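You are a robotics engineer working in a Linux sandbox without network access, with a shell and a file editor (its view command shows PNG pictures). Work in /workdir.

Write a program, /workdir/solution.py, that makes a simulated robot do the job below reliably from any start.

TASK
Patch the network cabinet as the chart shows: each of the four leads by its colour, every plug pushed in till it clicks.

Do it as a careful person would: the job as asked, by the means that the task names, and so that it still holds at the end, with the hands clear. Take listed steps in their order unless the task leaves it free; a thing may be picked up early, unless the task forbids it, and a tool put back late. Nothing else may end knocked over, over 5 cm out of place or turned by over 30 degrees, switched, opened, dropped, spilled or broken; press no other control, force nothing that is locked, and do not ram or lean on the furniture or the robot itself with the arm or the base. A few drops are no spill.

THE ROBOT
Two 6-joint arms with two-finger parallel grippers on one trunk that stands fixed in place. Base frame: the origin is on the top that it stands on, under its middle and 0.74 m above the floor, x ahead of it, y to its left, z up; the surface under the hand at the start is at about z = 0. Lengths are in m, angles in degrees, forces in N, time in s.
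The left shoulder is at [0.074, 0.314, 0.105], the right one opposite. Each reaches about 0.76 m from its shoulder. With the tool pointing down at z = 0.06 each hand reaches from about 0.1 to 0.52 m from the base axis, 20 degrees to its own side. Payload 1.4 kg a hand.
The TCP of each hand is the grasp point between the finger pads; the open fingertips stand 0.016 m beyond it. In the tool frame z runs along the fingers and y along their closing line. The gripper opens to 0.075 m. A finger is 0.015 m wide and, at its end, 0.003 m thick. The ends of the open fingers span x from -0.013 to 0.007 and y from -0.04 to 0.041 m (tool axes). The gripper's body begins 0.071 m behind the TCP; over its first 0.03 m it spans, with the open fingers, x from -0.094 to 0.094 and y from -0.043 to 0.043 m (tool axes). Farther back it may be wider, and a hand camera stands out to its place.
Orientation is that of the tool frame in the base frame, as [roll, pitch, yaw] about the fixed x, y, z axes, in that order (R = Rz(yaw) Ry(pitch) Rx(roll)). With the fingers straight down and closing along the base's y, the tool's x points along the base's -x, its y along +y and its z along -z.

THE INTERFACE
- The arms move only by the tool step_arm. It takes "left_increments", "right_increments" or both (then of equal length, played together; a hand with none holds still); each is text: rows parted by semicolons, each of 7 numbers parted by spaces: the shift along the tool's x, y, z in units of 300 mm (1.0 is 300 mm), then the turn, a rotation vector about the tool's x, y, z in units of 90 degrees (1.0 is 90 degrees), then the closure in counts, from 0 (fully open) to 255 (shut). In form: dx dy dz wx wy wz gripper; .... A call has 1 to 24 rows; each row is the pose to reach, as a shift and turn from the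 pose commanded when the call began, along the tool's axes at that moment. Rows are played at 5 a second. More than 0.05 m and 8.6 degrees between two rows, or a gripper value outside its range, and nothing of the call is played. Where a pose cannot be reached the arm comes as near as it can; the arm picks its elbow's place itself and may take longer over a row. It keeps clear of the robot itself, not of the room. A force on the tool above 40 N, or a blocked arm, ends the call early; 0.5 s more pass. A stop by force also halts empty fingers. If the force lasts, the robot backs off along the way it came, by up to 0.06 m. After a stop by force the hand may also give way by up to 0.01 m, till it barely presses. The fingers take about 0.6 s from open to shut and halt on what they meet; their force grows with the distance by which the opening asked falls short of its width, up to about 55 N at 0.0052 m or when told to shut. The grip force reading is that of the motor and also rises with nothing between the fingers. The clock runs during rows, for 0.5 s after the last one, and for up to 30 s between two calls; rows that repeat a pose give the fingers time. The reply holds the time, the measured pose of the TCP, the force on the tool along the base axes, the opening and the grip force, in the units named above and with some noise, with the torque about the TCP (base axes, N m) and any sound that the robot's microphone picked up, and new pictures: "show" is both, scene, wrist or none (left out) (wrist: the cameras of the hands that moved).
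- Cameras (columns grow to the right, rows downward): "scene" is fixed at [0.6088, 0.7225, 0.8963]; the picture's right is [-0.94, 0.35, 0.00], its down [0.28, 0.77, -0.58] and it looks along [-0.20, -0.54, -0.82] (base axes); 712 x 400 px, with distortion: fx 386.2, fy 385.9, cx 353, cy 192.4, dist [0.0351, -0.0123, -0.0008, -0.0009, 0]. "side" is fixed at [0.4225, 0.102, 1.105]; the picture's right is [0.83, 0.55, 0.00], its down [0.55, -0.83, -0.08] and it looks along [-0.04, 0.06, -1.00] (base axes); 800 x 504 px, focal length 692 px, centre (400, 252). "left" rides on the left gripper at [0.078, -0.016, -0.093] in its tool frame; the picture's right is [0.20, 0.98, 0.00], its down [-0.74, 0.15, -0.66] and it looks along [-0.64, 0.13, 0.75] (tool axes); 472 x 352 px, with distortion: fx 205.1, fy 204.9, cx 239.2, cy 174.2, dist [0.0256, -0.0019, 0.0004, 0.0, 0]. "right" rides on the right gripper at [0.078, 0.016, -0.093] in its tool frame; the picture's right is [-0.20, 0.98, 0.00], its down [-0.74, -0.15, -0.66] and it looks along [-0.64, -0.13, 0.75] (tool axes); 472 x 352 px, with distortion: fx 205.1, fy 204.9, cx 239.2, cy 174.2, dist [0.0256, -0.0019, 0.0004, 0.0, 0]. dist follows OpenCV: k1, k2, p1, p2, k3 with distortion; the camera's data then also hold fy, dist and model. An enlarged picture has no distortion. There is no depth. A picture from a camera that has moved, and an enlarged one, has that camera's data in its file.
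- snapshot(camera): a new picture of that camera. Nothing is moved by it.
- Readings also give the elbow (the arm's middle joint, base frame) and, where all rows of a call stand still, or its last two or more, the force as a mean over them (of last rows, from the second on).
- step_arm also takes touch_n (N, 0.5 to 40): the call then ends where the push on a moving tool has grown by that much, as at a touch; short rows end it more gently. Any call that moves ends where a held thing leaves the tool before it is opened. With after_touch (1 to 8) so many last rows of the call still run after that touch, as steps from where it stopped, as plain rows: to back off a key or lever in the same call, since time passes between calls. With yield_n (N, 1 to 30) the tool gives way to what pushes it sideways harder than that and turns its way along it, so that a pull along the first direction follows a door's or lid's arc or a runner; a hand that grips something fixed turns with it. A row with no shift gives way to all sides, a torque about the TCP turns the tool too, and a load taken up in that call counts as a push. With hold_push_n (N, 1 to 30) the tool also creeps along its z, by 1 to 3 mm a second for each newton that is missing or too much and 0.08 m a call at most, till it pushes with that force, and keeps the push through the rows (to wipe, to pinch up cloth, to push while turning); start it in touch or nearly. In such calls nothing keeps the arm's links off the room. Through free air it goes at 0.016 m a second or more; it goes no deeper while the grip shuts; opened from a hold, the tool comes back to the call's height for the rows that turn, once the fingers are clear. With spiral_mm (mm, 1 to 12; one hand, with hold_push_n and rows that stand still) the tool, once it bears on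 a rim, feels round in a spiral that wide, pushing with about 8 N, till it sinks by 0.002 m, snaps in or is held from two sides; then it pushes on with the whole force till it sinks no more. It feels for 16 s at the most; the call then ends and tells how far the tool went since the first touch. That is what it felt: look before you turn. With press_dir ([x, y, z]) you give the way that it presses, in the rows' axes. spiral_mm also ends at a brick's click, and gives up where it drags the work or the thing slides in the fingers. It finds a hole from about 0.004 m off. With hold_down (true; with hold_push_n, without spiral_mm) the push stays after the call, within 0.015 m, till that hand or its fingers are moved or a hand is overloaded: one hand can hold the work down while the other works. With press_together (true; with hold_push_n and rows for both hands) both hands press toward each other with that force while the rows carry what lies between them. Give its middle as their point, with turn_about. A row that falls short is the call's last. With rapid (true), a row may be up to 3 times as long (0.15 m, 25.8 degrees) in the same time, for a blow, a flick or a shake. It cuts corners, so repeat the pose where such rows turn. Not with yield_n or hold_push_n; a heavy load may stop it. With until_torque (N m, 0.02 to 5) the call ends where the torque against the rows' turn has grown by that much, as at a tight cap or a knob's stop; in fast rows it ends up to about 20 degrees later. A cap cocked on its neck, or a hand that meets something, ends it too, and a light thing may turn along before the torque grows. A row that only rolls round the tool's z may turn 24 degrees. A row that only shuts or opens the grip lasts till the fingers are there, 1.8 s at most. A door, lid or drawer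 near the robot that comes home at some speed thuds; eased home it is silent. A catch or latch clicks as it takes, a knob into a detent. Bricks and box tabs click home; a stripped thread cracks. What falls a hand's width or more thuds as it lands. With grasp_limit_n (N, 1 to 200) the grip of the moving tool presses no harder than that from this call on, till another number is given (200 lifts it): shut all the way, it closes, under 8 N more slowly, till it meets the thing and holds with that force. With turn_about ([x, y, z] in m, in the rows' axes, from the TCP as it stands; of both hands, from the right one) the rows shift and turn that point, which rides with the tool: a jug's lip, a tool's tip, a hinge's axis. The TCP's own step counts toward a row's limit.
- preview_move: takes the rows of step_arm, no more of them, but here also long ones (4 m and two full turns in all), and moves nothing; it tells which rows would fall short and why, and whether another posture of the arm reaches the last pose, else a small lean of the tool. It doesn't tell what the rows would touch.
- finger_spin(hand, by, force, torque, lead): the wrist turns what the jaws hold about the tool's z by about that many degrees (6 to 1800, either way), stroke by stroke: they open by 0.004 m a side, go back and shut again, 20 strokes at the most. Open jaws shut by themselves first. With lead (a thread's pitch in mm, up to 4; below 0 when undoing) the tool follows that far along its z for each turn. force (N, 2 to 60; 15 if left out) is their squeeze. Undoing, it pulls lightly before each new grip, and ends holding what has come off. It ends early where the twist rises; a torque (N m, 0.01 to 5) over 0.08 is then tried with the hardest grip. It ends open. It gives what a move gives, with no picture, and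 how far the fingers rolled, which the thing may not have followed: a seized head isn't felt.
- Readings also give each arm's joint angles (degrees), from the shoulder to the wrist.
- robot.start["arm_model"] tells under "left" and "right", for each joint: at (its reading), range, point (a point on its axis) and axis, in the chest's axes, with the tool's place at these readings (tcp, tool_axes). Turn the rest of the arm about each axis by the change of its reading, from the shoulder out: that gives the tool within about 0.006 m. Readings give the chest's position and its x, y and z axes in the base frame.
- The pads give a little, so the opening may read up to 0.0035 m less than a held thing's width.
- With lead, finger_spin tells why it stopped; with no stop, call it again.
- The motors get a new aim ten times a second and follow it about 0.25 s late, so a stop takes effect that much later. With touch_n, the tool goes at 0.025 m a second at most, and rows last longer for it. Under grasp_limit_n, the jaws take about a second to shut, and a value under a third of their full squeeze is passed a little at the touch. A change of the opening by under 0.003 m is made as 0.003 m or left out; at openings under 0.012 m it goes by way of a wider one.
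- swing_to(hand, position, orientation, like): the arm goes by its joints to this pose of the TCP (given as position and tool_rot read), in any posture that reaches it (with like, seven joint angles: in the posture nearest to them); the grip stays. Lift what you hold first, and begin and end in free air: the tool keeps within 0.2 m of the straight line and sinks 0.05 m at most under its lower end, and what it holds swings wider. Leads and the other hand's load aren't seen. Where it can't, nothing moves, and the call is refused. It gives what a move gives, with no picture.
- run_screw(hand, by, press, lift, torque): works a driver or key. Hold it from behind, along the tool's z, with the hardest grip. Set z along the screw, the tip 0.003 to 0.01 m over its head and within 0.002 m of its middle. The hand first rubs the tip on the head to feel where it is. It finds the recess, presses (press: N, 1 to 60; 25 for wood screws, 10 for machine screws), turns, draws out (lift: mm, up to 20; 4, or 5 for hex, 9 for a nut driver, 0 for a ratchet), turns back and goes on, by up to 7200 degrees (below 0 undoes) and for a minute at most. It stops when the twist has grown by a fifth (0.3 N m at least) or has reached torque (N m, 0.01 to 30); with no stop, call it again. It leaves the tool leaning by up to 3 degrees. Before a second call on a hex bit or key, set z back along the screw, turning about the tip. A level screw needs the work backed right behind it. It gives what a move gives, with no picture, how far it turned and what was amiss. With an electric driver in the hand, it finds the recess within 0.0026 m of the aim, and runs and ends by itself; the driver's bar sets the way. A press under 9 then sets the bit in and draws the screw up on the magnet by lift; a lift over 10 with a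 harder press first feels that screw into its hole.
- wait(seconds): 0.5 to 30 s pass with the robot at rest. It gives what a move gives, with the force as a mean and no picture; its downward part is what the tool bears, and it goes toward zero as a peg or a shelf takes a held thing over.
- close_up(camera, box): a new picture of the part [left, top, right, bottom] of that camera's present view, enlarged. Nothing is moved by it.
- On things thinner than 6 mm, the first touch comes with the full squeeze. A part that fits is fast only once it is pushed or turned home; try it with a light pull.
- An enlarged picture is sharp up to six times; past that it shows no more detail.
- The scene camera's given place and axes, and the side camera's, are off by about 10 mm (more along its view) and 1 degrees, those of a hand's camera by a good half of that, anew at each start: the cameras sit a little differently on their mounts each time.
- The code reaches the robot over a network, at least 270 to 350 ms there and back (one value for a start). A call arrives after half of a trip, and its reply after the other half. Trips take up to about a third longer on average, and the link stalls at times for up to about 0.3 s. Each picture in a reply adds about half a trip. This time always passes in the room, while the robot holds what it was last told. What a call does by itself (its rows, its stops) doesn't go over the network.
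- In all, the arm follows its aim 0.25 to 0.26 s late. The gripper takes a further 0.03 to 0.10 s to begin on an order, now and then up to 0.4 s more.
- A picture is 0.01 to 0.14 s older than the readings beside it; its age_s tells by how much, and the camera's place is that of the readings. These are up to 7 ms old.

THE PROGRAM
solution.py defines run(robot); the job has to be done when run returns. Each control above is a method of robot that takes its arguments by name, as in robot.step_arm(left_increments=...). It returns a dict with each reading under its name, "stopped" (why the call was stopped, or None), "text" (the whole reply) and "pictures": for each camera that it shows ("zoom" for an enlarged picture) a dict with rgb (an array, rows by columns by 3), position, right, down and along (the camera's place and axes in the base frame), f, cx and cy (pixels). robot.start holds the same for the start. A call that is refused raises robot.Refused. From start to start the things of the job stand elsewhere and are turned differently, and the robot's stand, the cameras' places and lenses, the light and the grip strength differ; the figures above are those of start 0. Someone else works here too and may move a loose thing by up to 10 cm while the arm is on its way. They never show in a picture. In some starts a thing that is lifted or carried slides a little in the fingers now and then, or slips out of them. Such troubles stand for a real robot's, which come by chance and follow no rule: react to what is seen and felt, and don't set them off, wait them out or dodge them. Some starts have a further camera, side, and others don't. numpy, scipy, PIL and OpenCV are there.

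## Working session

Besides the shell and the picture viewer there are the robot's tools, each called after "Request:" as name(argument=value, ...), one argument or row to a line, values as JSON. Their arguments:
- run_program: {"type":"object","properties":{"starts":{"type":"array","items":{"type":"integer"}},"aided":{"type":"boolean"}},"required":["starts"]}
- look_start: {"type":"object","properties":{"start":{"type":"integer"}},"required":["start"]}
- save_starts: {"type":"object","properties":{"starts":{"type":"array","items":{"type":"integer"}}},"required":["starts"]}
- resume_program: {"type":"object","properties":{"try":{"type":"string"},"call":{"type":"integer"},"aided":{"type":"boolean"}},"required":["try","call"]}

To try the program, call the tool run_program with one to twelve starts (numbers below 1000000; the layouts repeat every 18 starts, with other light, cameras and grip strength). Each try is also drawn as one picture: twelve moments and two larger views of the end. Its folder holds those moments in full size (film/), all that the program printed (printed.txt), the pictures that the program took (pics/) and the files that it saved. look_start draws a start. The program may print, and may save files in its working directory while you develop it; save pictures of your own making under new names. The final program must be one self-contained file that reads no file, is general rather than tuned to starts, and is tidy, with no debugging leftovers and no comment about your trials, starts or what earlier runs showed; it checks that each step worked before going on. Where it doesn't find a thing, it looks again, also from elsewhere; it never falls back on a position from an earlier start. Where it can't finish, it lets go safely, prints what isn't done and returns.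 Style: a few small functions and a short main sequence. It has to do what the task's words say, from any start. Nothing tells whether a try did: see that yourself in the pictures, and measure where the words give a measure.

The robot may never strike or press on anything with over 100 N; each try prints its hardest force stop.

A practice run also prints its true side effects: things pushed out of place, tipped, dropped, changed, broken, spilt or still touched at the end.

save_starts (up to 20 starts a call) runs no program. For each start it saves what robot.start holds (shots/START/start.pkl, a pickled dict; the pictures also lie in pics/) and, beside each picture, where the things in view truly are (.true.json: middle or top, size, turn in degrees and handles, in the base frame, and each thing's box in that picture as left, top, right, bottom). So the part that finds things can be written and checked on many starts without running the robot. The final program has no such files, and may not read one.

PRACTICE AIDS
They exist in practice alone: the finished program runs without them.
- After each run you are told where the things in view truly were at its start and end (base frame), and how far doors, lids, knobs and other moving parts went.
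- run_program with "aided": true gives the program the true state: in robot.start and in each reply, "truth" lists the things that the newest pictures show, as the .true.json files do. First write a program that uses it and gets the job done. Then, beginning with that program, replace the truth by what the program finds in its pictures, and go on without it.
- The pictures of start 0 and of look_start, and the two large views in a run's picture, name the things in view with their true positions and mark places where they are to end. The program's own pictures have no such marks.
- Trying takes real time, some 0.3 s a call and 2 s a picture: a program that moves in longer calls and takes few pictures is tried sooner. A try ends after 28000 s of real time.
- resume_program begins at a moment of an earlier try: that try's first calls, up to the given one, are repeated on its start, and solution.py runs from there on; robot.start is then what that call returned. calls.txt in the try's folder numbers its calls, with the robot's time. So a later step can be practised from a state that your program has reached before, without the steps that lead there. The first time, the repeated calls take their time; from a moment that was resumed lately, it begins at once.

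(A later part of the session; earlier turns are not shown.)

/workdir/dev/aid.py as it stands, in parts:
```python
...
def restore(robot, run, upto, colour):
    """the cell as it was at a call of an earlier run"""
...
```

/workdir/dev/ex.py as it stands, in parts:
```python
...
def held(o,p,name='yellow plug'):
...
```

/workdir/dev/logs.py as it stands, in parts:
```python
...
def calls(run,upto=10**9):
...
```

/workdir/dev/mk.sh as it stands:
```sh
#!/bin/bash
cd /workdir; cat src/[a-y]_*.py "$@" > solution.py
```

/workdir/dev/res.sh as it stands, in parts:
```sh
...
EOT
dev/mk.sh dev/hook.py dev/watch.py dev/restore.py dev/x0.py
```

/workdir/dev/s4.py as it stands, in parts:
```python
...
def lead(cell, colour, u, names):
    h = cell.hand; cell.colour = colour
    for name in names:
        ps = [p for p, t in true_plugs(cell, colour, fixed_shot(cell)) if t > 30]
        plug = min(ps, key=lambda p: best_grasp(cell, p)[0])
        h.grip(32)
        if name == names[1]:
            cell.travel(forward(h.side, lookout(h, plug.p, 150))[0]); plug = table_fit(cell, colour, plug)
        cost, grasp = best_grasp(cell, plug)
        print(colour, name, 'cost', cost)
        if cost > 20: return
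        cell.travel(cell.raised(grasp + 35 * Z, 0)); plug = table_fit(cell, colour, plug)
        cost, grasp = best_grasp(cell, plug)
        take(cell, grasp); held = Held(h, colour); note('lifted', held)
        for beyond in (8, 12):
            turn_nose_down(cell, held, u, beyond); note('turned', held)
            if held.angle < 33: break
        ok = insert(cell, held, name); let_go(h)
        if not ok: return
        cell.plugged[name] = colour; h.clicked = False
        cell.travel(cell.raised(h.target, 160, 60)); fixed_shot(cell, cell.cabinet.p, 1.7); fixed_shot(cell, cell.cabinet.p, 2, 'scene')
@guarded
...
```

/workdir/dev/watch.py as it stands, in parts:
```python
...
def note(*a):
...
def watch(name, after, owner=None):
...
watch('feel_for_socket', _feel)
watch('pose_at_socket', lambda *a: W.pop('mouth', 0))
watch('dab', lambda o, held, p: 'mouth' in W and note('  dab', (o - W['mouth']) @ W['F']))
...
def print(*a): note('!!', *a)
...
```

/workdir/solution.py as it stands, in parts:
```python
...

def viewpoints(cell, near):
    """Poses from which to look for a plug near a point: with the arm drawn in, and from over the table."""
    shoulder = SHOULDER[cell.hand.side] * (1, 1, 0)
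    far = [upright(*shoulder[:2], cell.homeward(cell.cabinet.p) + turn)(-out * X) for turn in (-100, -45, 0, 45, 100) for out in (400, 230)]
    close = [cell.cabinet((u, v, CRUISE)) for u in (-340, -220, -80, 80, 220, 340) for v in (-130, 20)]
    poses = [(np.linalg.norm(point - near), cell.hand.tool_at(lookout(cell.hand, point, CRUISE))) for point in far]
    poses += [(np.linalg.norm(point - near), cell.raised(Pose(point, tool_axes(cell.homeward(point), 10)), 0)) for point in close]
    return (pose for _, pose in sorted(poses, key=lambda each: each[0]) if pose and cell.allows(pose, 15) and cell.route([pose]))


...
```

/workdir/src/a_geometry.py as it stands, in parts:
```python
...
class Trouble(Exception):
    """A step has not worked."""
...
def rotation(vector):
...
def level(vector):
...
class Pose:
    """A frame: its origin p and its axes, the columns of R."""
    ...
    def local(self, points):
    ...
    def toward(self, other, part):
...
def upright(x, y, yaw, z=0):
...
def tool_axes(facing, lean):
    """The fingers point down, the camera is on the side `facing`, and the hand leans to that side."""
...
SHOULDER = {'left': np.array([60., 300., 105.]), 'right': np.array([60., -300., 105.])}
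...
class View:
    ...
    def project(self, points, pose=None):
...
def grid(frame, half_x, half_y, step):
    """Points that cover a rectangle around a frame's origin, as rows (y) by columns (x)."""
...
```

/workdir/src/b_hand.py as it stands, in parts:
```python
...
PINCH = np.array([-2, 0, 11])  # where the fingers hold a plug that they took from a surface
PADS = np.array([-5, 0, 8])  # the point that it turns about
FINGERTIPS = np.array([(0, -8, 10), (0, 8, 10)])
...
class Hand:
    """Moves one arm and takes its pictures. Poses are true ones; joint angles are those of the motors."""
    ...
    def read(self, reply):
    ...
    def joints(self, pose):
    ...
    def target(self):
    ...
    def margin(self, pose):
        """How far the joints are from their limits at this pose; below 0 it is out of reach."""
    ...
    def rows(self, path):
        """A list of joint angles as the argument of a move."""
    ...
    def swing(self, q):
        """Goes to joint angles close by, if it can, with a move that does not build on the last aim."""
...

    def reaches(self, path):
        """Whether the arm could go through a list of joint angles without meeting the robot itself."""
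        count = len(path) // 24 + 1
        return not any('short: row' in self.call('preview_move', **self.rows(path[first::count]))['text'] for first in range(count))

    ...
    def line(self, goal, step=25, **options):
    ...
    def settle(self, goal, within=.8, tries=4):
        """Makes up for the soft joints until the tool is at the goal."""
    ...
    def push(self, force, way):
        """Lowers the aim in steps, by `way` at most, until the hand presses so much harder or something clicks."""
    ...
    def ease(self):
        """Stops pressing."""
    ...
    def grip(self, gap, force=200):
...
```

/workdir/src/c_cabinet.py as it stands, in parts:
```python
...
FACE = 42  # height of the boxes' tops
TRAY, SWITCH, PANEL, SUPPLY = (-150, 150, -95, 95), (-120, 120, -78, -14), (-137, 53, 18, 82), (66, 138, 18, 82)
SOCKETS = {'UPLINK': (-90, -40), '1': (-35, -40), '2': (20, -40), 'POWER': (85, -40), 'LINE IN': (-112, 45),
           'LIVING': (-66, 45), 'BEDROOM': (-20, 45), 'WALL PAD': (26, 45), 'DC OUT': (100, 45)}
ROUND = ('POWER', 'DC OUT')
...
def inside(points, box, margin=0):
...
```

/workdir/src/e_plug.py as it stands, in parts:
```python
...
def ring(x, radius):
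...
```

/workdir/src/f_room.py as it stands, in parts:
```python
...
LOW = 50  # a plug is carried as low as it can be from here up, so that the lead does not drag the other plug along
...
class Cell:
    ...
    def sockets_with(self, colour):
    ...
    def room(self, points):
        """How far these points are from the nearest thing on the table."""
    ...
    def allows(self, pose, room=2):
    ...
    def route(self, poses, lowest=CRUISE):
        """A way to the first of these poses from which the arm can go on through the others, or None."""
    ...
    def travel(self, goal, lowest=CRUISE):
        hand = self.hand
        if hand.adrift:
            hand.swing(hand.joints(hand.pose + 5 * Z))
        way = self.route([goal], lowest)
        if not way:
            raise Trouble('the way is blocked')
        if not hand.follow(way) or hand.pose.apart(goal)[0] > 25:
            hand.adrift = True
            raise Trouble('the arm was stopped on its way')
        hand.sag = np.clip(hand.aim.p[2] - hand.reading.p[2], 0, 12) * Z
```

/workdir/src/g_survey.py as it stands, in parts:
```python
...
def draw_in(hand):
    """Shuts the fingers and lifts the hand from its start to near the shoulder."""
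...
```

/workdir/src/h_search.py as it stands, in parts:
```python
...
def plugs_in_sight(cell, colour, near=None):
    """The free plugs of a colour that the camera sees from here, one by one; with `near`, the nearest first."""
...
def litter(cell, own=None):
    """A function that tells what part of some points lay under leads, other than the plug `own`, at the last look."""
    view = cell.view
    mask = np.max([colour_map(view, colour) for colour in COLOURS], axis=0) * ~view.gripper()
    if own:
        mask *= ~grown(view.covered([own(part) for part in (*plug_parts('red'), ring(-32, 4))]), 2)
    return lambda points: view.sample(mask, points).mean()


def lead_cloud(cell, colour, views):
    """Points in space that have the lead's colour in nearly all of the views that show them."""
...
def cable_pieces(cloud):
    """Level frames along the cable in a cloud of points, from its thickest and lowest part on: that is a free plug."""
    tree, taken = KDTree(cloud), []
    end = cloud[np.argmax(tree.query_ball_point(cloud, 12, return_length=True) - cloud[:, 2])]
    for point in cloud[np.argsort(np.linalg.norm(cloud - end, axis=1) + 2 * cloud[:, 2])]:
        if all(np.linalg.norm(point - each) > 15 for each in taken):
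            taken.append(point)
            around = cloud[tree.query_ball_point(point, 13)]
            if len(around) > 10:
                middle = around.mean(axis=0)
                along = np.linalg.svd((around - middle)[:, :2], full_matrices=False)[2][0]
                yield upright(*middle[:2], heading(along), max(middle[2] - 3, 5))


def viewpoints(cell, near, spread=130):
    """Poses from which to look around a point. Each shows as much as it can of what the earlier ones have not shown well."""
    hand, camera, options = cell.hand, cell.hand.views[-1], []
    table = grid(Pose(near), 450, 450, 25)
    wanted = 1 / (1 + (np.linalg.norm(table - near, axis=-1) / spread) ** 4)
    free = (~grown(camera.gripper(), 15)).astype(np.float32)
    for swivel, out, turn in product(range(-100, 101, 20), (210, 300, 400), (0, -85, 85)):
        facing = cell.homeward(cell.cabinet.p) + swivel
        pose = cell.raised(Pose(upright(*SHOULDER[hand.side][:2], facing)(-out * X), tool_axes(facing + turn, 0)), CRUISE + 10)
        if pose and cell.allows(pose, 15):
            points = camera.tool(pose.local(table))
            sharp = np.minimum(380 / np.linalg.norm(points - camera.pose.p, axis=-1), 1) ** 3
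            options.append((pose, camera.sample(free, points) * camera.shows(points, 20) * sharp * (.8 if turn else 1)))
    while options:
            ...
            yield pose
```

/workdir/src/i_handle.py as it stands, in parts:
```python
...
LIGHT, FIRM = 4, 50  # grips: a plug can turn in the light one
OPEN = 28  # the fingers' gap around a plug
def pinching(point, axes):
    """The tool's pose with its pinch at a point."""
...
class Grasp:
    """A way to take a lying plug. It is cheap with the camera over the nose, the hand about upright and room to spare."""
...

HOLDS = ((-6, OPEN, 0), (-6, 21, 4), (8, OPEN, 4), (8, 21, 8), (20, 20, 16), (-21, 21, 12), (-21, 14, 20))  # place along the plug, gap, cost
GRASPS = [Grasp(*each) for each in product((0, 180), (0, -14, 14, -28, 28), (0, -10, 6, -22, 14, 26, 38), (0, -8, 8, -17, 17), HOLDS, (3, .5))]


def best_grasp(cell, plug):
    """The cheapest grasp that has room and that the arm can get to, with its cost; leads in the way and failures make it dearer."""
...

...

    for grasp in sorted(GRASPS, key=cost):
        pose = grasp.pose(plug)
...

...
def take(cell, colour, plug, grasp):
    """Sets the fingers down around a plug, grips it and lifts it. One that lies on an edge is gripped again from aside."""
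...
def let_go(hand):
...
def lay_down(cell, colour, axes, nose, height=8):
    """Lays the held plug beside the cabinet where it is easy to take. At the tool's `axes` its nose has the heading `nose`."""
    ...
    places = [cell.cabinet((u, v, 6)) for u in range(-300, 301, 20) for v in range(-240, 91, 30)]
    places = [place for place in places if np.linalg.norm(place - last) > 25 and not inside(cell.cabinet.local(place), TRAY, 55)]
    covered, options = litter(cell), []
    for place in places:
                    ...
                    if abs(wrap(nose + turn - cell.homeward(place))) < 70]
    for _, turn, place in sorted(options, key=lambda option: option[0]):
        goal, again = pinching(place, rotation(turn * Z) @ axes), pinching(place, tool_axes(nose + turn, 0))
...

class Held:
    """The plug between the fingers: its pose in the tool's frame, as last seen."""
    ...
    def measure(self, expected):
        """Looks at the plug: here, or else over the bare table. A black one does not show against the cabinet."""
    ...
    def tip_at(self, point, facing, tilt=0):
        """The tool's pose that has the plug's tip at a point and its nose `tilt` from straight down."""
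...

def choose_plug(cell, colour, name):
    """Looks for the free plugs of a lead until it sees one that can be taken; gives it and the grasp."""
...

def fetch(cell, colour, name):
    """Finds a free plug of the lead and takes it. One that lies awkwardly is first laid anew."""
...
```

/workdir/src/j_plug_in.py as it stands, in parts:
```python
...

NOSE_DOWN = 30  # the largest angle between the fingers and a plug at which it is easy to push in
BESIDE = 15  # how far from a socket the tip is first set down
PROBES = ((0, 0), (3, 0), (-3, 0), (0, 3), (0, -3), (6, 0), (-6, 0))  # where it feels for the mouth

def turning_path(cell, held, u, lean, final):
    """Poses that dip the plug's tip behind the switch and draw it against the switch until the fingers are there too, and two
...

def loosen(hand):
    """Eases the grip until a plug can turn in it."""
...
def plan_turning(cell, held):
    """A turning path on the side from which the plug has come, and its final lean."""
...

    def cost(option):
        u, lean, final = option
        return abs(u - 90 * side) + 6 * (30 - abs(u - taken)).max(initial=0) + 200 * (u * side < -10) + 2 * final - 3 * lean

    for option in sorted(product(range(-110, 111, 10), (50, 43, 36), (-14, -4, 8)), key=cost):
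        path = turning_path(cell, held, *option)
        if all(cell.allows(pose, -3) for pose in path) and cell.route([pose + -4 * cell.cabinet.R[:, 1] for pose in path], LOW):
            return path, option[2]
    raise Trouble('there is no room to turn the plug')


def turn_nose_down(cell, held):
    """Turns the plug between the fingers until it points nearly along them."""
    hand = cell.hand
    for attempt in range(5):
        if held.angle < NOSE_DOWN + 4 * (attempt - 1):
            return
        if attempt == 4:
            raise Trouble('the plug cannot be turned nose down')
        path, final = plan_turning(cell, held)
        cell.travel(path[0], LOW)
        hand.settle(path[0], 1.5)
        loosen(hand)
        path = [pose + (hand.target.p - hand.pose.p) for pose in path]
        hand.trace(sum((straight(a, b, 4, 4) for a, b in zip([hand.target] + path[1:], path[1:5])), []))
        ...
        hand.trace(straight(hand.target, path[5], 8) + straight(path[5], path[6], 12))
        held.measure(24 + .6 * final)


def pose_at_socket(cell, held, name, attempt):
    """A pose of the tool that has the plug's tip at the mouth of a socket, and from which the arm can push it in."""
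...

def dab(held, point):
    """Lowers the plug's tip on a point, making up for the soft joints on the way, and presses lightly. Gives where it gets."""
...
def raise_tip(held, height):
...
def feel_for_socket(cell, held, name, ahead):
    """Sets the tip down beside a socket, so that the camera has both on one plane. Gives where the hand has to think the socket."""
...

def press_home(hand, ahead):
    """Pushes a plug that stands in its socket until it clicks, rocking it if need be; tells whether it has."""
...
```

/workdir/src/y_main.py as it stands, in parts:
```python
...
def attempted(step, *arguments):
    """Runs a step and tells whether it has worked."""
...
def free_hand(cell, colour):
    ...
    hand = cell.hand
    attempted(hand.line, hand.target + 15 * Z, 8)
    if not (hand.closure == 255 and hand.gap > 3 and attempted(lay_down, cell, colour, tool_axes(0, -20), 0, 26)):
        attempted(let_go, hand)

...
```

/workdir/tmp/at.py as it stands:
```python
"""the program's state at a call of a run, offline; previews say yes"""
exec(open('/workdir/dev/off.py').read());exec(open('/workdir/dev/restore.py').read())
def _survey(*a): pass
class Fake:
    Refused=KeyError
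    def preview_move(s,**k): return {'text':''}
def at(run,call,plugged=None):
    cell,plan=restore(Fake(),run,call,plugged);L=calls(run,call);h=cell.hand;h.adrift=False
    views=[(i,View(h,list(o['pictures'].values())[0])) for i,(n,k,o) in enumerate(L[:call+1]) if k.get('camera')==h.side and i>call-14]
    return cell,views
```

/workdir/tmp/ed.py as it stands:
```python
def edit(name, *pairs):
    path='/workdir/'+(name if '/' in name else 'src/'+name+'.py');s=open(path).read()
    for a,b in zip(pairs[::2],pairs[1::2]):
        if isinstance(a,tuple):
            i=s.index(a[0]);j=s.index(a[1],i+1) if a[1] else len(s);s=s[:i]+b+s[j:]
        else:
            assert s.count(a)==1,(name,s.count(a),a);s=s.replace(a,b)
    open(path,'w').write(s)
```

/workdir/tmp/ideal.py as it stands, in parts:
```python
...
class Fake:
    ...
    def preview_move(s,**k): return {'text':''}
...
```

View /workdir/tmp/m.png

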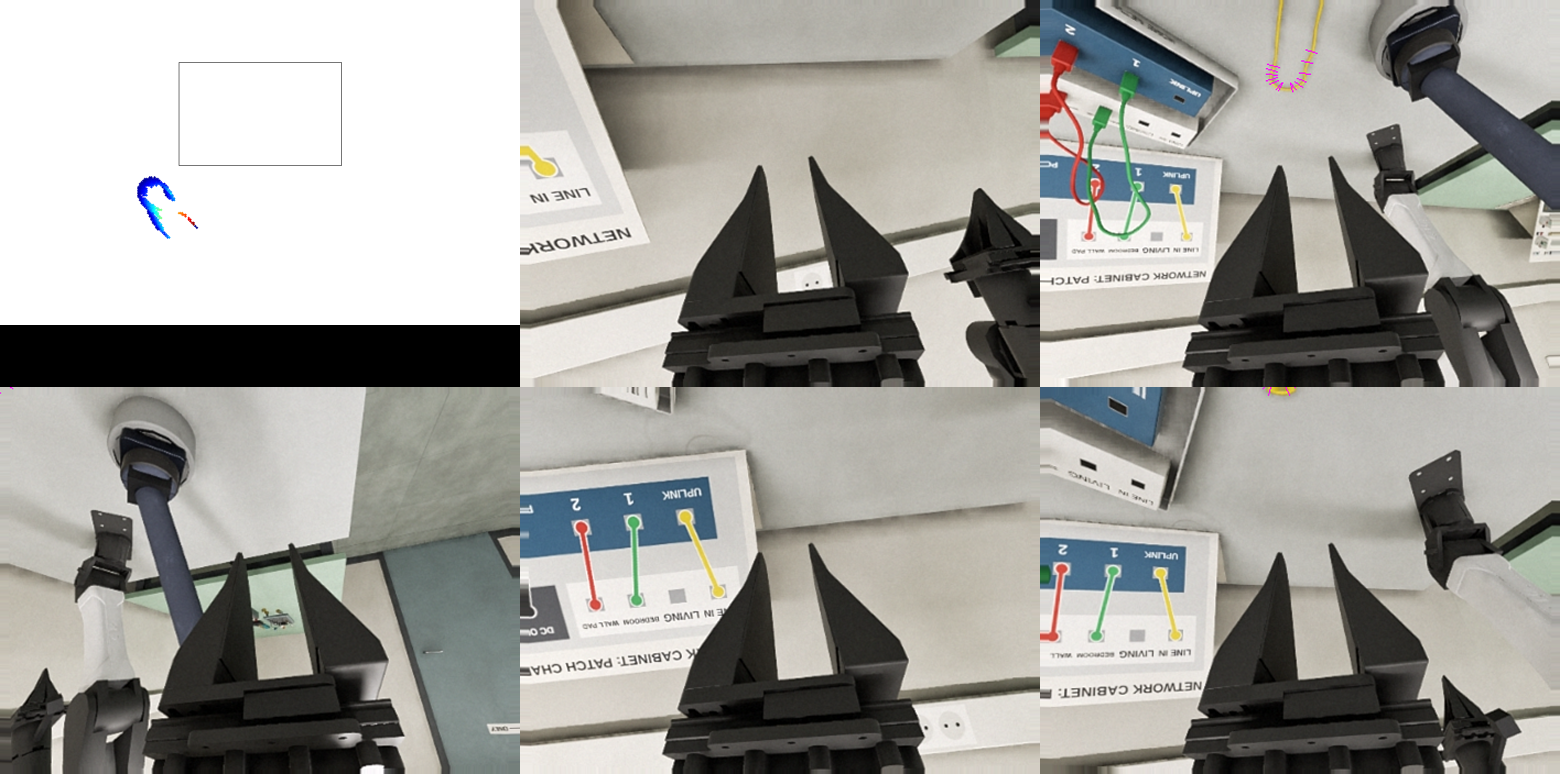

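```bash
cd /workdir && python3 - <<'E'
exec(open('tmp/ed.py').read())
edit('h_search','''        if all(np.linalg.norm(point - each) > 15 for each in taken):
''','''        if np.linalg.norm(point - end) < 130 and all(np.linalg.norm((point - each) * (1, 1, .5)) > 15 for each in taken):
''')
edit('i_handle','''(-21, 21, 12), (-21, 14, 20))''','''(-27, 21, 12), (-27, 14, 18))''',
'''HOLDS, (3, .5))]
''','''HOLDS, (3, .5))]
CABLE_GRASPS = [Grasp(*each) for each in product((0, 180), (0, -25, 25), (0, -20, 25), (0,), ((0, OPEN, 0), (0, 20, 8)), (3,))]
''',
'def best_grasp(cell, plug):','def best_grasp(cell, plug, grasps=GRASPS):','sorted(GRASPS, key=cost)','sorted(grasps, key=cost)',
('    for _, turn, place in sorted(options','class Held'),'''    goals = ((pinching(place, rotation(turn * Z) @ axes), pinching(place, tool_axes(nose + turn, 0)))
             for _, turn, place in sorted(options, key=lambda option: option[0]))
    goals = ((goal, again) for goal, again in goals if hand.margin(again + 35 * Z) > 15 and cell.allows(again, 15)
             and cell.allows(goal, -5) and cell.allows(goal + 25 * Z))
    for goal, again in islice(goals, 60):
        if cell.route([goal + 20 * Z, goal, goal @ Pose(-45 * Z), again, again + 60 * Z], LOW - 15):
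            cell.travel(goal + 20 * Z, LOW - 15)
            hand.push(12, 20)
            cell.last_seen[colour] = goal(PINCH) * (1, 1, 0)
            break
    let_go(hand)


''',
'''    places = [place for place in places if np.linalg.norm(place - last) > 25 and not inside(cell.cabinet.local(place), TRAY, 55)]
''','''    places = [place for place in places if np.linalg.norm(place - last) > 25 and cell.room(place) > 54
              and np.linalg.norm(place - SHOULDER[hand.side]) > 210]
''',
('def choose_plug(','def fetch('),'''def shift_lead(cell, colour, views):
    """Takes a lead by its cable and lays it beside the cabinet."""
    hand, cloud = cell.hand, lead_cloud(cell, colour, views)
    for piece in cable_pieces(cloud) if len(cloud) else ():
        cell.view = min(views, key=lambda view: np.linalg.norm(view.project(piece.p) - view.centre * (1, .5)))
        grasp, cost = best_grasp(cell, piece, CABLE_GRASPS)
        if cost < 65:
            cell.travel(grasp.pose(piece) + 25 * Z)
            take(cell, colour, piece, grasp)
            hand.load = np.array([*FINGERTIPS, 65 * Z])
            cell.last_seen[colour] = cell.cabinet((np.copysign(260, cell.cabinet.local(piece.p)[0]), 20, 0))
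            return lay_down(cell, colour, tool_axes(0, 0), 0, 15)


def choose_plug(cell, colour, name):
    """Looks for the free plugs of a lead until it sees one that can be taken; gives it and the grasp."""
    near = cell.last_seen.get(colour, cell.cabinet((np.copysign(260, SOCKETS[name][0]), -70, 0)))
    anchors, first = cell.sockets_with(colour), len(cell.hand.views)
    for anchor in anchors:
        near = anchor + (near - anchor) * min(1, 190 / np.linalg.norm(near - anchor))
    for pose in islice(viewpoints(cell, near), 10):
        cell.travel(pose)
        plugs = (plug for plug in plugs_in_sight(cell, colour) if sum(np.linalg.norm(each.p - plug.p) < 45 for each in cell.failed) < 3)
        choices = [(plug, *best_grasp(cell, plug)) for plug in islice(plugs, 2 - len(anchors))]
        choices = sorted((each for each in choices if each[1]), key=lambda each: each[2] + np.linalg.norm(each[0].p - cell.cabinet.p) / 4)
        if choices:
            return choices[0][:2]
    shift_lead(cell, colour, cell.hand.views[first:])
    raise Trouble('no free plug lay so that it could be taken')


''')
edit('h_search','    table = grid(Pose(near), 450, 450, 25)','    table = grid(Pose(near * (1, 1, 0)), 450, 450, 25)','def viewpoints(cell, near, spread=130):','def viewpoints(cell, near):','/ spread) ** 4)','/ 140) ** 4)',
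'ring(-32, 4))]), 2)','np.vstack([ring(-14, 4), ring(-38, 4)]))]), 2)')
edit('j_plug_in',('NOSE_DOWN = 30','BESIDE = 15'),'',
('def turning_path(','def loosen('),'''def turning_path(cell, held, u, turn, lean, final):
    """Poses that dip the plug's tip behind the switch and draw it against the switch until the fingers are there too, and two
    that raise the hand again. They lie well beyond where the hand gets, since the wrist gives way."""
    def behind(distance, height, axes):
        return pinching(edge((0, distance, height)), axes)

    edge, tilt = cell.cabinet @ upright(u, SWITCH[3], turn, FACE), max(min(40, held.angle - 12), held.angle - lean)
    dipped = held.tip_at(edge((0, (8 if held.colour == 'black' else 6) + abs(turn) / 8, -13)), cell.front + turn, tilt)
    _, distance, height = edge.local(dipped(PINCH))
    leaning, end = dipped.R, tool_axes(cell.front + turn, final)
    return [behind(distance + 10, 38, leaning), behind(distance, min(max(height, 7), 11), leaning), behind(distance - 14, -2, leaning),
            behind(-12, -4, dipped.toward(Pose(R=end), .2).R), behind(-14, -3, end), behind(13, 2, end), behind(14, 48, end)]


''',
('    def cost(option):','        cell.travel(path[0], LOW)'),'''    def cost(option):
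        u, turn, lean, final = option
        crowded = (30 - abs(u - taken)).max(initial=0)
        return abs(u - 90 * side) + 6 * crowded + 200 * (u * side < -10) + 4 * abs(turn) + 2 * final - 3 * lean

    options = sorted(product(range(-110, 111, 10), (0, -14, 14, -26, 26), (50, 43, 36), (-14, -4, 8)), key=cost)
    paths = ((turning_path(cell, held, *option), option[-1]) for option in options)
    for path, final in islice((each for each in paths if all(cell.allows(pose, -3) for pose in each[0])), 150):
        beyond = [pose + -4 * cell.cabinet.R[:, 1] for pose in path]
        if cell.hand.reaches([cell.hand.joints(pose) for pose in beyond]) and cell.route(beyond, LOW):
            return path, final
    raise Trouble('there is no room to turn the plug')


def turn_nose_down(cell, held):
    """Turns the plug between the fingers until it points nearly along them."""
    hand, enough = cell.hand, 26
    for attempt in range(5):
        if held.angle < enough:
            return
        if attempt == 4:
            raise Trouble('the plug cannot be turned nose down')
        path, final = plan_turning(cell, held)
''','''        held.measure(24 + .6 * final)
''','''        held.measure(24 + .6 * final)
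        enough = max(enough + 4, 34 + .6 * final)
''')
E
sed -n '/^def pose_at_socket/,$p' src/j_plug_in.py | head -5; python3 - <<'E'
import sys,re;sys.path[:0]=['/workdir/dev']
exec(open('/workdir/tmp/at.py').read())
# collect previews: rows that were in reach / short by body, in the motor frame
import glob,os
data=[]
for run in ['041_start19','039_start1','041_start28','041_start22']:
    if not os.path.exists(f'/workdir/runs/{run}/cell.pkl'): continue
    L=calls(run);cell,_=restore(Fake(),run,0);h=cell.hand;side=h.side;h.read(L[0][2]);aim=h.reading;ok=True
    for i,(n,k,o) in enumerate(L):
        if side+'_position' in o: h.read(o)
        if n=='swing_to': t=k['orientation'];aim=Pose(np.array(k['position'])*1e3,rotation(t[2]*Z)@rotation(t[1]*Y)@rotation(t[0]*X));aim=h.reading if o['stopped'] else aim;ok=True
        if side+'_increments' in k:
            P=[aim@Pose(r[:3]*300,rotation(r[3:6]*90)) for r in (np.array(x.split(),float) for x in k[side+'_increments'].split(';'))]
            if n=='step_arm':
                aim=P[-1]
                if o['stopped']: aim=h.reading
                if 'far as the arm' in o['text']: ok=False
            elif ok and not 310<i<5290:
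                m=re.search(r'\(row (\d+): ([^;]*); short by ([\d.]+)',o['text'])
                n_ok=int(m[1])-1 if m else len(P)
                data+=[(side,p.p,p.R,0) for p in P[:n_ok]]
                if m and 'body' in m[2]: data.append((side,P[n_ok].p,P[n_ok].R,float(m[3])*1e3))
    del L
pickle.dump(data,open('/workdir/tmp/zone.pkl','wb'));print(len(data),sum(d[3]>0 for d in data))
im=np.full((800,800,3),255,np.uint8)
for side,p,R,s in sorted(data,key=lambda d:d[3]):
    c=Pose(p,R)((85,0,-100))-SHOULDER[side];r=np.hypot(*c[:2]);z=c[2]+105
    cv2.circle(im,(int(r*3),int(800-z*3)),2,(0,160,0) if s==0 else (0,0,255),-1)
for g in range(0,270,50): cv2.line(im,(g*3,0),(g*3,800),(200,200,200));cv2.line(im,(0,800-g*3),(800,800-g*3),(200,200,200))
cv2.imwrite('/workdir/tmp/m.png',im)
E
```

```text
def pose_at_socket(cell, held, name, attempt):
    """A pose of the tool that has the plug's tip at the mouth of a socket, and from which the arm can push it in."""
    socket, side = cell.socket(name), 90 * np.sign(SOCKETS[name][0]) * (-1) ** attempt
    turns = side * np.array([0, 1, -1, 2, -2, 3, -3]) / 3 if name in ROUND else (side, -side) if held.rolled else (0,)
    for tilt, turn in product((0, 6, -6, 12, -12), turns):Traceback (most recent call last):
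  File "<stdin>", line 8, in <module>
  File "<string>", line 7, in restore
  File "<string>", line 231, in __init__
KeyError: 'right'
```

View /workdir/tmp/m.png

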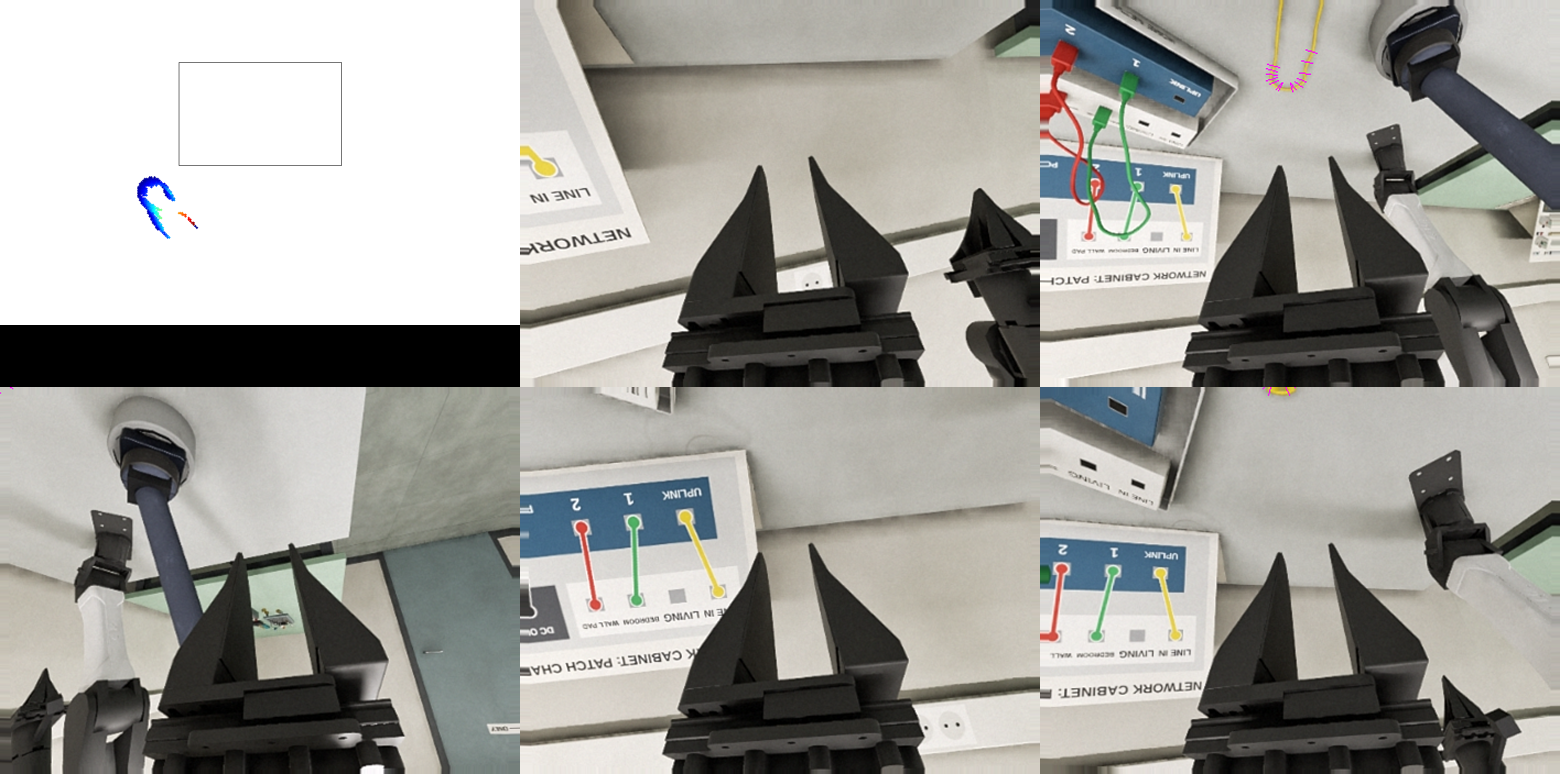

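```bash
cd /workdir && cat > dev/x1.py <<'E'
def run(robot):
    import pickle
    h = Hand(robot, 'right'); draw_in(h); out = []
    for sw in (0, 50, -60):
        for roll in (0, 30, 60, 90, -60):
            for z in (5, 40, 60):
                row = []
                for lean in (-25, -12, 0, 12, 24, 36, 50):
                    if sw and (roll not in (0, 60) or z != 40): continue
                    rs = np.arange(236, 70, -7)
                    poses = [pinching(upright(60, -300, sw)((r, 0, z)), tool_axes(sw + 180 + roll, lean)) for r in rs]
                    t = robot.preview_move(**h.rows([h.joints(p) for p in poses]))['text']
                    m = re.search(r'\(row (\d+): ([^;]*); short by ([\d.]+)', t)
                    lim = max([r for r, p in zip(rs, poses) if h.margin(p) < 1], default=0)
                    row.append('%3d%s%s' % (rs[int(m[1]) - 1] + 1e3 * float(m[3]), 'b' if 'body' in m[2] else '?', '/%d' % lim if lim else '') if m else '  -/%d' % lim)
                    out.append((sw, roll, z, lean, t))
                if row: print(sw, roll, z, *row)
    pickle.dump(out, open('zone.pkl', 'wb'))
E
dev/mk.sh dev/x1.py
```

```text
(no output)
```

Request:
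run_program(
  starts=[1],
  aided=true,
)

```text
start 1: the program ran to its end; ended at 51 s after 136 calls; force stops 0; side effects: none; picture: runs/042_start1/film.png
truly, at the start (base frame, m): yellow lead middle [0.273, -0.112, 0.003]; yellow plug middle [0.164, -0.132, 0.006], turned -68.0 degrees; yellow plug middle [0.18, -0.173, 0.006], turned -68.0 degrees; green lead middle [0.22, 0.038, 0.003]; green plug middle [0.116, 0.001, 0.006], turned -59.0 degrees; green plug middle [0.139, -0.037, 0.006], turned -59.0 degrees; red lead middle [0.327, -0.628, 0.003]; red plug middle [0.219, -0.605, 0.006], turned -91.0 degrees; red plug middle [0.219, -0.649, 0.006], turned -91.0 degrees; black lead middle [0.162, -0.645, 0.003]; black plug middle [0.077, -0.579, 0.006], turned -83.0 degrees; black plug middle [0.082, -0.623, 0.006], turned -83.0 degrees; patch chart middle [0.499, -0.332, 0.133], turned -98.0 degrees; network cabinet middle [0.241, -0.385, 0.021], turned -99.0 degrees
truly, at the end (base frame, m): yellow lead middle [0.273, -0.112, 0.003]; yellow plug middle [0.164, -0.132, 0.006], turned -68.0 degrees; yellow plug middle [0.18, -0.173, 0.006], turned -68.0 degrees; green lead middle [0.22, 0.038, 0.003]; green plug middle [0.116, 0.001, 0.006], turned -59.0 degrees; green plug middle [0.139, -0.037, 0.006], turned -59.0 degrees; red lead middle [0.327, -0.628, 0.003]; red plug middle [0.219, -0.605, 0.006], turned -91.0 degrees; red plug middle [0.219, -0.649, 0.006], turned -91.0 degrees; black lead middle [0.162, -0.645, 0.003]; black plug middle [0.077, -0.579, 0.006], turned -83.0 degrees; black plug middle [0.082, -0.623, 0.006], turned -83.0 degrees; network cabinet middle [0.241, -0.385, 0.021], turned -99.0 degrees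; patch chart middle [0.499, -0.332, 0.133], turned -98.0 degrees
0 0 5 112b 140b 167b 195b 206b 199b/89 344b/159
0 0 40  96b 124b 155b 184b 212b 222b 309b/145
0 0 60  91b 108b 138b 172b 205b 225b 285b/131
0 30 5 118b 142b 157b 173b 169b 187b 175b/103
0 30 40 100b 125b 148b 162b 178b 179b/75 193b/103
0 30 60  93b 105b 131b 152b 166b 189b/82 188b/110
0 60 5 106b  91b 102b 111b 119b 122b/75 128b/138
0 60 40  92b  87b 100b 111b 119b 122b/75 134b/138
0 60 60   -/0  79b  88b 100b 111b 118b/89 127b/138
0 90 5  91b 100b 105b 107b 107b 106b/166 101b/236
0 90 40  93b  98b 102b 104b 103b 106b/166 105b/236
0 90 60  89b  90b  91b  91b  91b/82  87b/166  80b/236
0 -60 5   -/0  87b 104b 117b 123b 125b/75 125b/138
0 -60 40   -/0  84b 100b 113b 121b 127b/75 132b/138
0 -60 60   -/0  80b  88b  97b 110b 119b/89 127b/138
50 0 40  97b 124b 155b 184b 212b 297b 350b/145
50 60 40  92b  87b 100b 111b 119b 122b/75 128b/138
-60 0 40  98b 123b 155b 183b 212b 313b 356b/145
-60 60 40 100b  99b  99b 111b 119b 123b/75 131b/138
```

```bash
cd /workdir && python3 - <<'E'
exec(open('tmp/ed.py').read())
edit('j_plug_in',('def pose_at_socket(','def dab('),'''def pose_at_socket(cell, held, name, attempt):
    """A pose of the tool that has the plug's tip at the mouth of a socket, with room to push it in, and the plug's tilt in it."""
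    socket, side = cell.socket(name), 90 * np.sign(SOCKETS[name][0]) * (-1) ** attempt
    turns = side * np.array([0, 1, -1, 2, -2, 3, -3]) / 3 if name in ROUND else (side, -side) if held.rolled else (0,)
    for tilt, turn in product((0, 4, -4, 8, -8, 12, -12, 16, 20), turns):
        pose = held.tip_at(socket, cell.front + turn, tilt)
        ahead = level(pose.R[:, 0])
        poses = [pose + (16 * Z - BESIDE * ahead), pose + 12 * Z, pose + -12 * Z]
        if all(cell.allows(each, -8) for each in poses) and cell.route([*poses, pose + (.6 * tilt * ahead - 26 * Z)], LOW):
            return pose, tilt
    raise Trouble('the socket is out of reach')


''',
('def press_home(',''),'''def straighten(held, ahead, tilt):
    """Lets the socket turn a plug that stands tilted in its mouth."""
    hand = held.hand
    hand.ease()
    loosen(hand)
    hand.settle(hand.pose + np.linalg.norm(held.tip - PADS) * np.radians(tilt) * ahead, .8, 2)
    hand.grip(0, FIRM)


def press_home(hand, ahead):
    """Pushes a plug that stands in its socket until it clicks, rocking it if need be; tells whether it has."""
    for rock in (0 * Z, 10 * ahead, 5 * np.cross(Z, ahead), -10 * np.cross(Z, ahead), 5 * np.cross(Z, ahead) + 10 * ahead):
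        if not hand.clicked and rock.any() and hand.reaches([hand.joints(hand.target + (rock - 6 * Z))]):
            hand.line(hand.target + (rock + 2 * Z), 4)
        if not hand.clicked:
            hand.push(33, 45 + (hand.target.p - hand.pose.p)[2])
    hand.ease()
    return hand.clicked


def insert(cell, held, name, attempt):
    """Finds the socket's mouth with the upright plug and pushes it in. Tells whether it has clicked."""
    hand, (pose, tilt) = cell.hand, pose_at_socket(cell, held, name, attempt)
    ahead = level(pose.R[:, 0])
    cell.travel(pose + (16 * Z - BESIDE * ahead), LOW)
    mouth = feel_for_socket(cell, held, name, ahead)
    for forth, aside in PROBES:
        raise_tip(held, mouth[2] + 13)
        if dab(held, mouth + forth * ahead + aside * np.cross(Z, ahead))[2] < mouth[2] - 1.9:
            if abs(tilt) > 4 and not hand.clicked:
                straighten(held, ahead, tilt)
            if press_home(hand, ahead):
                return True
            break
    raise_tip(held, mouth[2] + 20)
    return False
''')
edit('y_main','''            cell.plugged[name] = colour
''','''            cell.plugged[name], cell.failed = colour, []
''','''    attempted(hand.line, hand.target + 15 * Z, 8)
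''','''    attempted(hand.line, hand.target + 15 * Z, 8)
    hand.steady()
''')
edit('f_room','''        if hand.adrift:
            hand.swing(hand.joints(hand.pose + 5 * Z))
''','''        hand.steady()
''')
edit('b_hand','''    def reaches(self''','''    def steady(self):
        """Makes the aim sure again after a stop."""
        if self.adrift:
            self.swing(self.joints(self.pose + 5 * Z))

    def reaches(self''')
edit('dev/watch.py',"watch('pose_at_socket', lambda *a: W.pop('mouth', 0))","watch('pose_at_socket', lambda o, *a: (W.pop('mouth', 0), o[1] and note('  tilt', o[1])))\nwatch('turning_path', lambda o, c, h, *a: W.update(opt=a))\nwatch('plan_turning', lambda *a: note('  pivot', *W['opt']))\nwatch('shift_lead', lambda *a: note('  SHIFTED'))")
E
dev/mk.sh; python3 tmp/lint.py; cat tmp/sum.py; dev/mk.sh dev/hook.py dev/watch.py; df -h /workdir | tail -1; du -sh runs
```

```text
undefined set() unused {'run'}
"""only what was out of the ordinary"""
import sys,re,glob,subprocess
for pat in sys.argv[1:]:
  for d in sorted(glob.glob(f'/workdir/runs/{pat}*')):
    run=d.split('/')[-1];print('#',run);ok=[]
    for l in subprocess.run(['/workdir/tmp/nt.sh',run],capture_output=True,text=True).stdout.splitlines():
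        if re.fullmatch(r'\d+ survey \w+ ; ',l): continue
        plain=l.count('dab')<=2 and l.count('held')<=3 and '!!' not in l and l.count('laid')<=1 and 'SNAP' in l and l.count('press')==1
        if plain: w=l.split();ok.append(w[0]+w[1][0]+'L'*l.count('laid')+'R'*(' R|' in l or ' R;' in l)+'p'*(l.count('held')-2)+'d'*(l.count('dab')-1))
        elif re.fullmatch(r'\d+ inspect \d; ',l) or 'All four' in l: ok.append('i'+l.split()[2][0])
        else: print(re.sub(r'(dab [^;]*; ){3,}(dab [^;]*; )',r'dab... \2',l)[:600])
    print('  ok:',*ok)
/dev/vda        252G  3.5G   78G   5% /
1.8G	runs
```

Request:
run_program(
  starts=[19,35,28,33,24],
  aided=true,
)

```text
start 19: the program ran to its end; ended at 1347 s after 1275 calls; force stops 2, the hardest at 41 N; side effects: none; picture: runs/043_start19/film.png
truly, at the start (base frame, m): yellow lead middle [0.273, -0.112, 0.003]; yellow plug middle [0.164, -0.132, 0.006], turned -68.0 degrees; yellow plug middle [0.18, -0.173, 0.006], turned -68.0 degrees; green lead middle [0.22, 0.038, 0.003]; green plug middle [0.116, 0.001, 0.006], turned -59.0 degrees; green plug middle [0.139, -0.037, 0.006], turned -59.0 degrees; red lead middle [0.327, -0.628, 0.003]; red plug middle [0.219, -0.605, 0.006], turned -91.0 degrees; red plug middle [0.219, -0.649, 0.006], turned -91.0 degrees; black lead middle [0.162, -0.645, 0.003]; black plug middle [0.077, -0.579, 0.006], turned -83.0 degrees; black plug middle [0.082, -0.623, 0.006], turned -83.0 degrees; patch chart middle [0.499, -0.332, 0.133], turned -98.0 degrees; network cabinet middle [0.241, -0.385, 0.021], turned -99.0 degrees
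truly, at the end (base frame, m): yellow lead middle [0.242, -0.337, 0.07]; yellow plug middle [0.215, -0.289, 0.055], turned 81.0 degrees; yellow plug middle [0.303, -0.282, 0.055], turned -100.0 degrees; green lead middle [0.271, -0.351, 0.082]; green plug middle [0.206, -0.345, 0.055], turned 81.0 degrees; green plug middle [0.288, -0.373, 0.055], turned -101.0 degrees; red lead middle [0.213, -0.366, 0.082]; red plug middle [0.198, -0.399, 0.055], turned -100.0 degrees; red plug middle [0.28, -0.418, 0.055], turned -99.0 degrees; black lead middle [0.22, -0.536, 0.086]; black plug middle [0.269, -0.491, 0.057], turned -100.0 degrees; black plug middle [0.187, -0.463, 0.057], turned -100.0 degrees; network cabinet middle [0.24, -0.385, 0.021], turned -99.0 degrees; patch chart middle [0.499, -0.332, 0.133], turned -98.0 degrees

start 35: the program ran to its end; ended at 999 s after 876 calls; force stops 1, the hardest at 41 N; side effects: none; picture: runs/043_start35/film.png
truly, at the start (base frame, m): yellow lead middle [0.26, -0.042, 0.003]; yellow plug middle [0.157, -0.001, 0.006], turned -100.0 degrees; yellow plug middle [0.149, -0.044, 0.006], turned -100.0 degrees; green lead middle [0.238, 0.151, 0.003]; green plug middle [0.135, 0.112, 0.006], turned -58.0 degrees; green plug middle [0.158, 0.075, 0.006], turned -58.0 degrees; red lead middle [0.268, -0.538, 0.008]; red plug middle [0.171, -0.49, 0.006], turned -105.0 degrees; red plug middle [0.159, -0.532, 0.006], turned -105.0 degrees; black lead middle [0.356, -0.538, 0.003]; black plug middle [0.251, -0.565, 0.006], turned -64.0 degrees; black plug middle [0.27, -0.605, 0.006], turned -64.0 degrees; network cabinet middle [0.255, -0.273, 0.021], turned -87.0 degrees; patch chart middle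 [0.55, -0.153, 0.133], turned -86.0 degrees
truly, at the end (base frame, m): yellow lead middle [0.266, -0.121, 0.128]; yellow plug middle [0.21, -0.185, 0.055], turned -87.0 degrees; yellow plug middle [0.294, -0.159, 0.055], turned -86.0 degrees; green lead middle [0.206, -0.236, 0.089]; green plug middle [0.214, -0.241, 0.055], turned 94.0 degrees; green plug middle [0.299, -0.25, 0.055], turned -88.0 degrees; red lead middle [0.25, -0.262, 0.14]; red plug middle [0.302, -0.296, 0.056], turned -85.0 degrees; red plug middle [0.217, -0.295, 0.055], turned 92.0 degrees; black lead middle [0.273, -0.354, 0.152]; black plug middle [0.306, -0.37, 0.057], turned -86.0 degrees; black plug middle [0.22, -0.36, 0.056], turned 33.0 degrees; network cabinet middle [0.255, -0.273, 0.021], turned -87.0 degrees; patch chart middle [0.55, -0.153, 0.133], turned -86.0 degrees

start 28: the program ran to its end; ended at 860 s after 669 calls; force stops 0; side effects: none; picture: runs/043_start28/film.png
truly, at the start (base frame, m): yellow lead middle [0.139, -0.046, 0.003]; yellow plug middle [0.059, -0.124, 0.006], turned -31.0 degrees; yellow plug middle [0.096, -0.147, 0.006], turned -31.0 degrees; green lead middle [0.213, 0.129, 0.003]; green plug middle [0.127, 0.06, 0.006], turned -40.0 degrees; green plug middle [0.16, 0.032, 0.006], turned -40.0 degrees; red lead middle [0.653, -0.224, 0.003]; red plug middle [0.564, -0.275, 0.006], turned -57.0 degrees; red plug middle [0.588, -0.312, 0.006], turned -57.0 degrees; black lead middle [0.62, -0.41, 0.003]; black plug middle [0.519, -0.45, 0.006], turned -57.0 degrees; black plug middle [0.543, -0.487, 0.006], turned -57.0 degrees; network cabinet middle [0.374, -0.15, 0.021], turned -70.0 degrees; patch chart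 middle [0.629, 0.029, 0.133], turned -46.0 degrees
truly, at the end (base frame, m): yellow lead middle [0.347, -0.034, 0.155]; yellow plug middle [0.306, -0.079, 0.055], turned -70.0 degrees; yellow plug middle [0.378, -0.03, 0.055], turned -70.0 degrees; green lead middle [0.384, -0.091, 0.111]; green plug middle [0.325, -0.131, 0.055], turned -70.0 degrees; green plug middle [0.41, -0.116, 0.055], turned -70.0 degrees; red lead middle [0.397, -0.134, 0.133]; red plug middle [0.426, -0.159, 0.055], turned -68.0 degrees; red plug middle [0.344, -0.182, 0.055], turned 109.0 degrees; black lead middle [0.424, -0.241, 0.153]; black plug middle [0.451, -0.229, 0.057], turned -70.0 degrees; black plug middle [0.366, -0.244, 0.057], turned 19.0 degrees; network cabinet middle [0.375, -0.15, 0.021], turned -70.0 degrees

start 33: the program ran to its end; ended at 895 s after 703 calls; force stops 2, the hardest at 44 N; side effects: none; picture: runs/043_start33/film.png
truly, at the start (base frame, m): yellow lead middle [0.257, -0.14, 0.003]; yellow plug middle [0.148, -0.149, 0.006], turned -69.0 degrees; yellow plug middle [0.164, -0.19, 0.006], turned -69.0 degrees; green lead middle [0.379, -0.117, 0.003]; green plug middle [0.293, -0.048, 0.006], turned -117.0 degrees; green plug middle [0.273, -0.087, 0.006], turned -117.0 degrees; red lead middle [0.198, -0.541, 0.003]; red plug middle [0.088, -0.523, 0.006], turned -84.0 degrees; red plug middle [0.093, -0.567, 0.006], turned -84.0 degrees; black lead middle [0.41, -0.767, 0.003]; black plug middle [0.342, -0.682, 0.006], turned -130.0 degrees; black plug middle [0.314, -0.716, 0.006], turned -130.0 degrees; network cabinet middle [0.324, -0.369, 0.021], turned -94.0 degrees; patch chart middle [0.595,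 -0.314, 0.133], turned -86.0 degrees
truly, at the end (base frame, m): yellow lead middle [0.352, -0.313, 0.128]; yellow plug middle [0.29, -0.278, 0.055], turned 87.0 degrees; yellow plug middle [0.376, -0.261, 0.055], turned -95.0 degrees; green lead middle [0.38, -0.305, 0.073]; green plug middle [0.286, -0.332, 0.055], turned -93.0 degrees; green plug middle [0.37, -0.353, 0.055], turned -93.0 degrees; red lead middle [0.344, -0.428, 0.105]; red plug middle [0.367, -0.398, 0.055], turned -93.0 degrees; red plug middle [0.283, -0.387, 0.055], turned -94.0 degrees; black lead middle [0.336, -0.466, 0.154]; black plug middle [0.362, -0.472, 0.057], turned -94.0 degrees; black plug middle [0.28, -0.452, 0.057], turned -4.0 degrees; network cabinet middle [0.324, -0.37, 0.021], turned -94.0 degrees; patch chart middle [0.595, -0.314, 0.133], turned -86.0 degrees

start 24: the program ran to its end; ended at 822 s after 638 calls; force stops 0; side effects: none; picture: runs/043_start24/film.png
truly, at the start (base frame, m): yellow lead middle [0.259, 0.083, 0.003]; yellow plug middle [0.211, -0.014, 0.006], turned -18.0 degrees; yellow plug middle [0.253, -0.028, 0.006], turned -18.0 degrees; green lead middle [0.186, 0.133, 0.003]; green plug middle [0.108, 0.055, 0.006], turned -33.0 degrees; green plug middle [0.144, 0.03, 0.006], turned -33.0 degrees; red lead middle [0.515, -0.288, 0.003]; red plug middle [0.45, -0.38, 0.006], turned -14.0 degrees; red plug middle [0.492, -0.391, 0.006], turned -14.0 degrees; black lead middle [0.567, -0.458, 0.003]; black plug middle [0.479, -0.52, 0.006], turned -43.0 degrees; black plug middle [0.511, -0.55, 0.006], turned -43.0 degrees; network cabinet middle [0.335, -0.213, 0.021], turned -44.0 degrees; patch chart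 middle [0.496, 0.024, 0.133], turned -55.0 degrees
truly, at the end (base frame, m): yellow lead middle [0.299, -0.141, 0.145]; yellow plug middle [0.243, -0.179, 0.055], turned -44.0 degrees; yellow plug middle [0.286, -0.103, 0.055], turned -46.0 degrees; green lead middle [0.32, -0.216, 0.149]; green plug middle [0.282, -0.218, 0.055], turned 137.0 degrees; green plug middle [0.352, -0.167, 0.056], turned -46.0 degrees; red lead middle [0.416, -0.241, 0.076]; red plug middle [0.385, -0.199, 0.055], turned -46.0 degrees; red plug middle [0.322, -0.256, 0.055], turned -44.0 degrees; black lead middle [0.382, -0.241, 0.133]; black plug middle [0.368, -0.301, 0.057], turned -135.0 degrees; black plug middle [0.438, -0.251, 0.056], turned -45.0 degrees; network cabinet middle [0.335, -0.213, 0.021], turned -44.0 degrees; patch chart middle [0.496, 0.024, 0.133], turned -55.0 degrees
```

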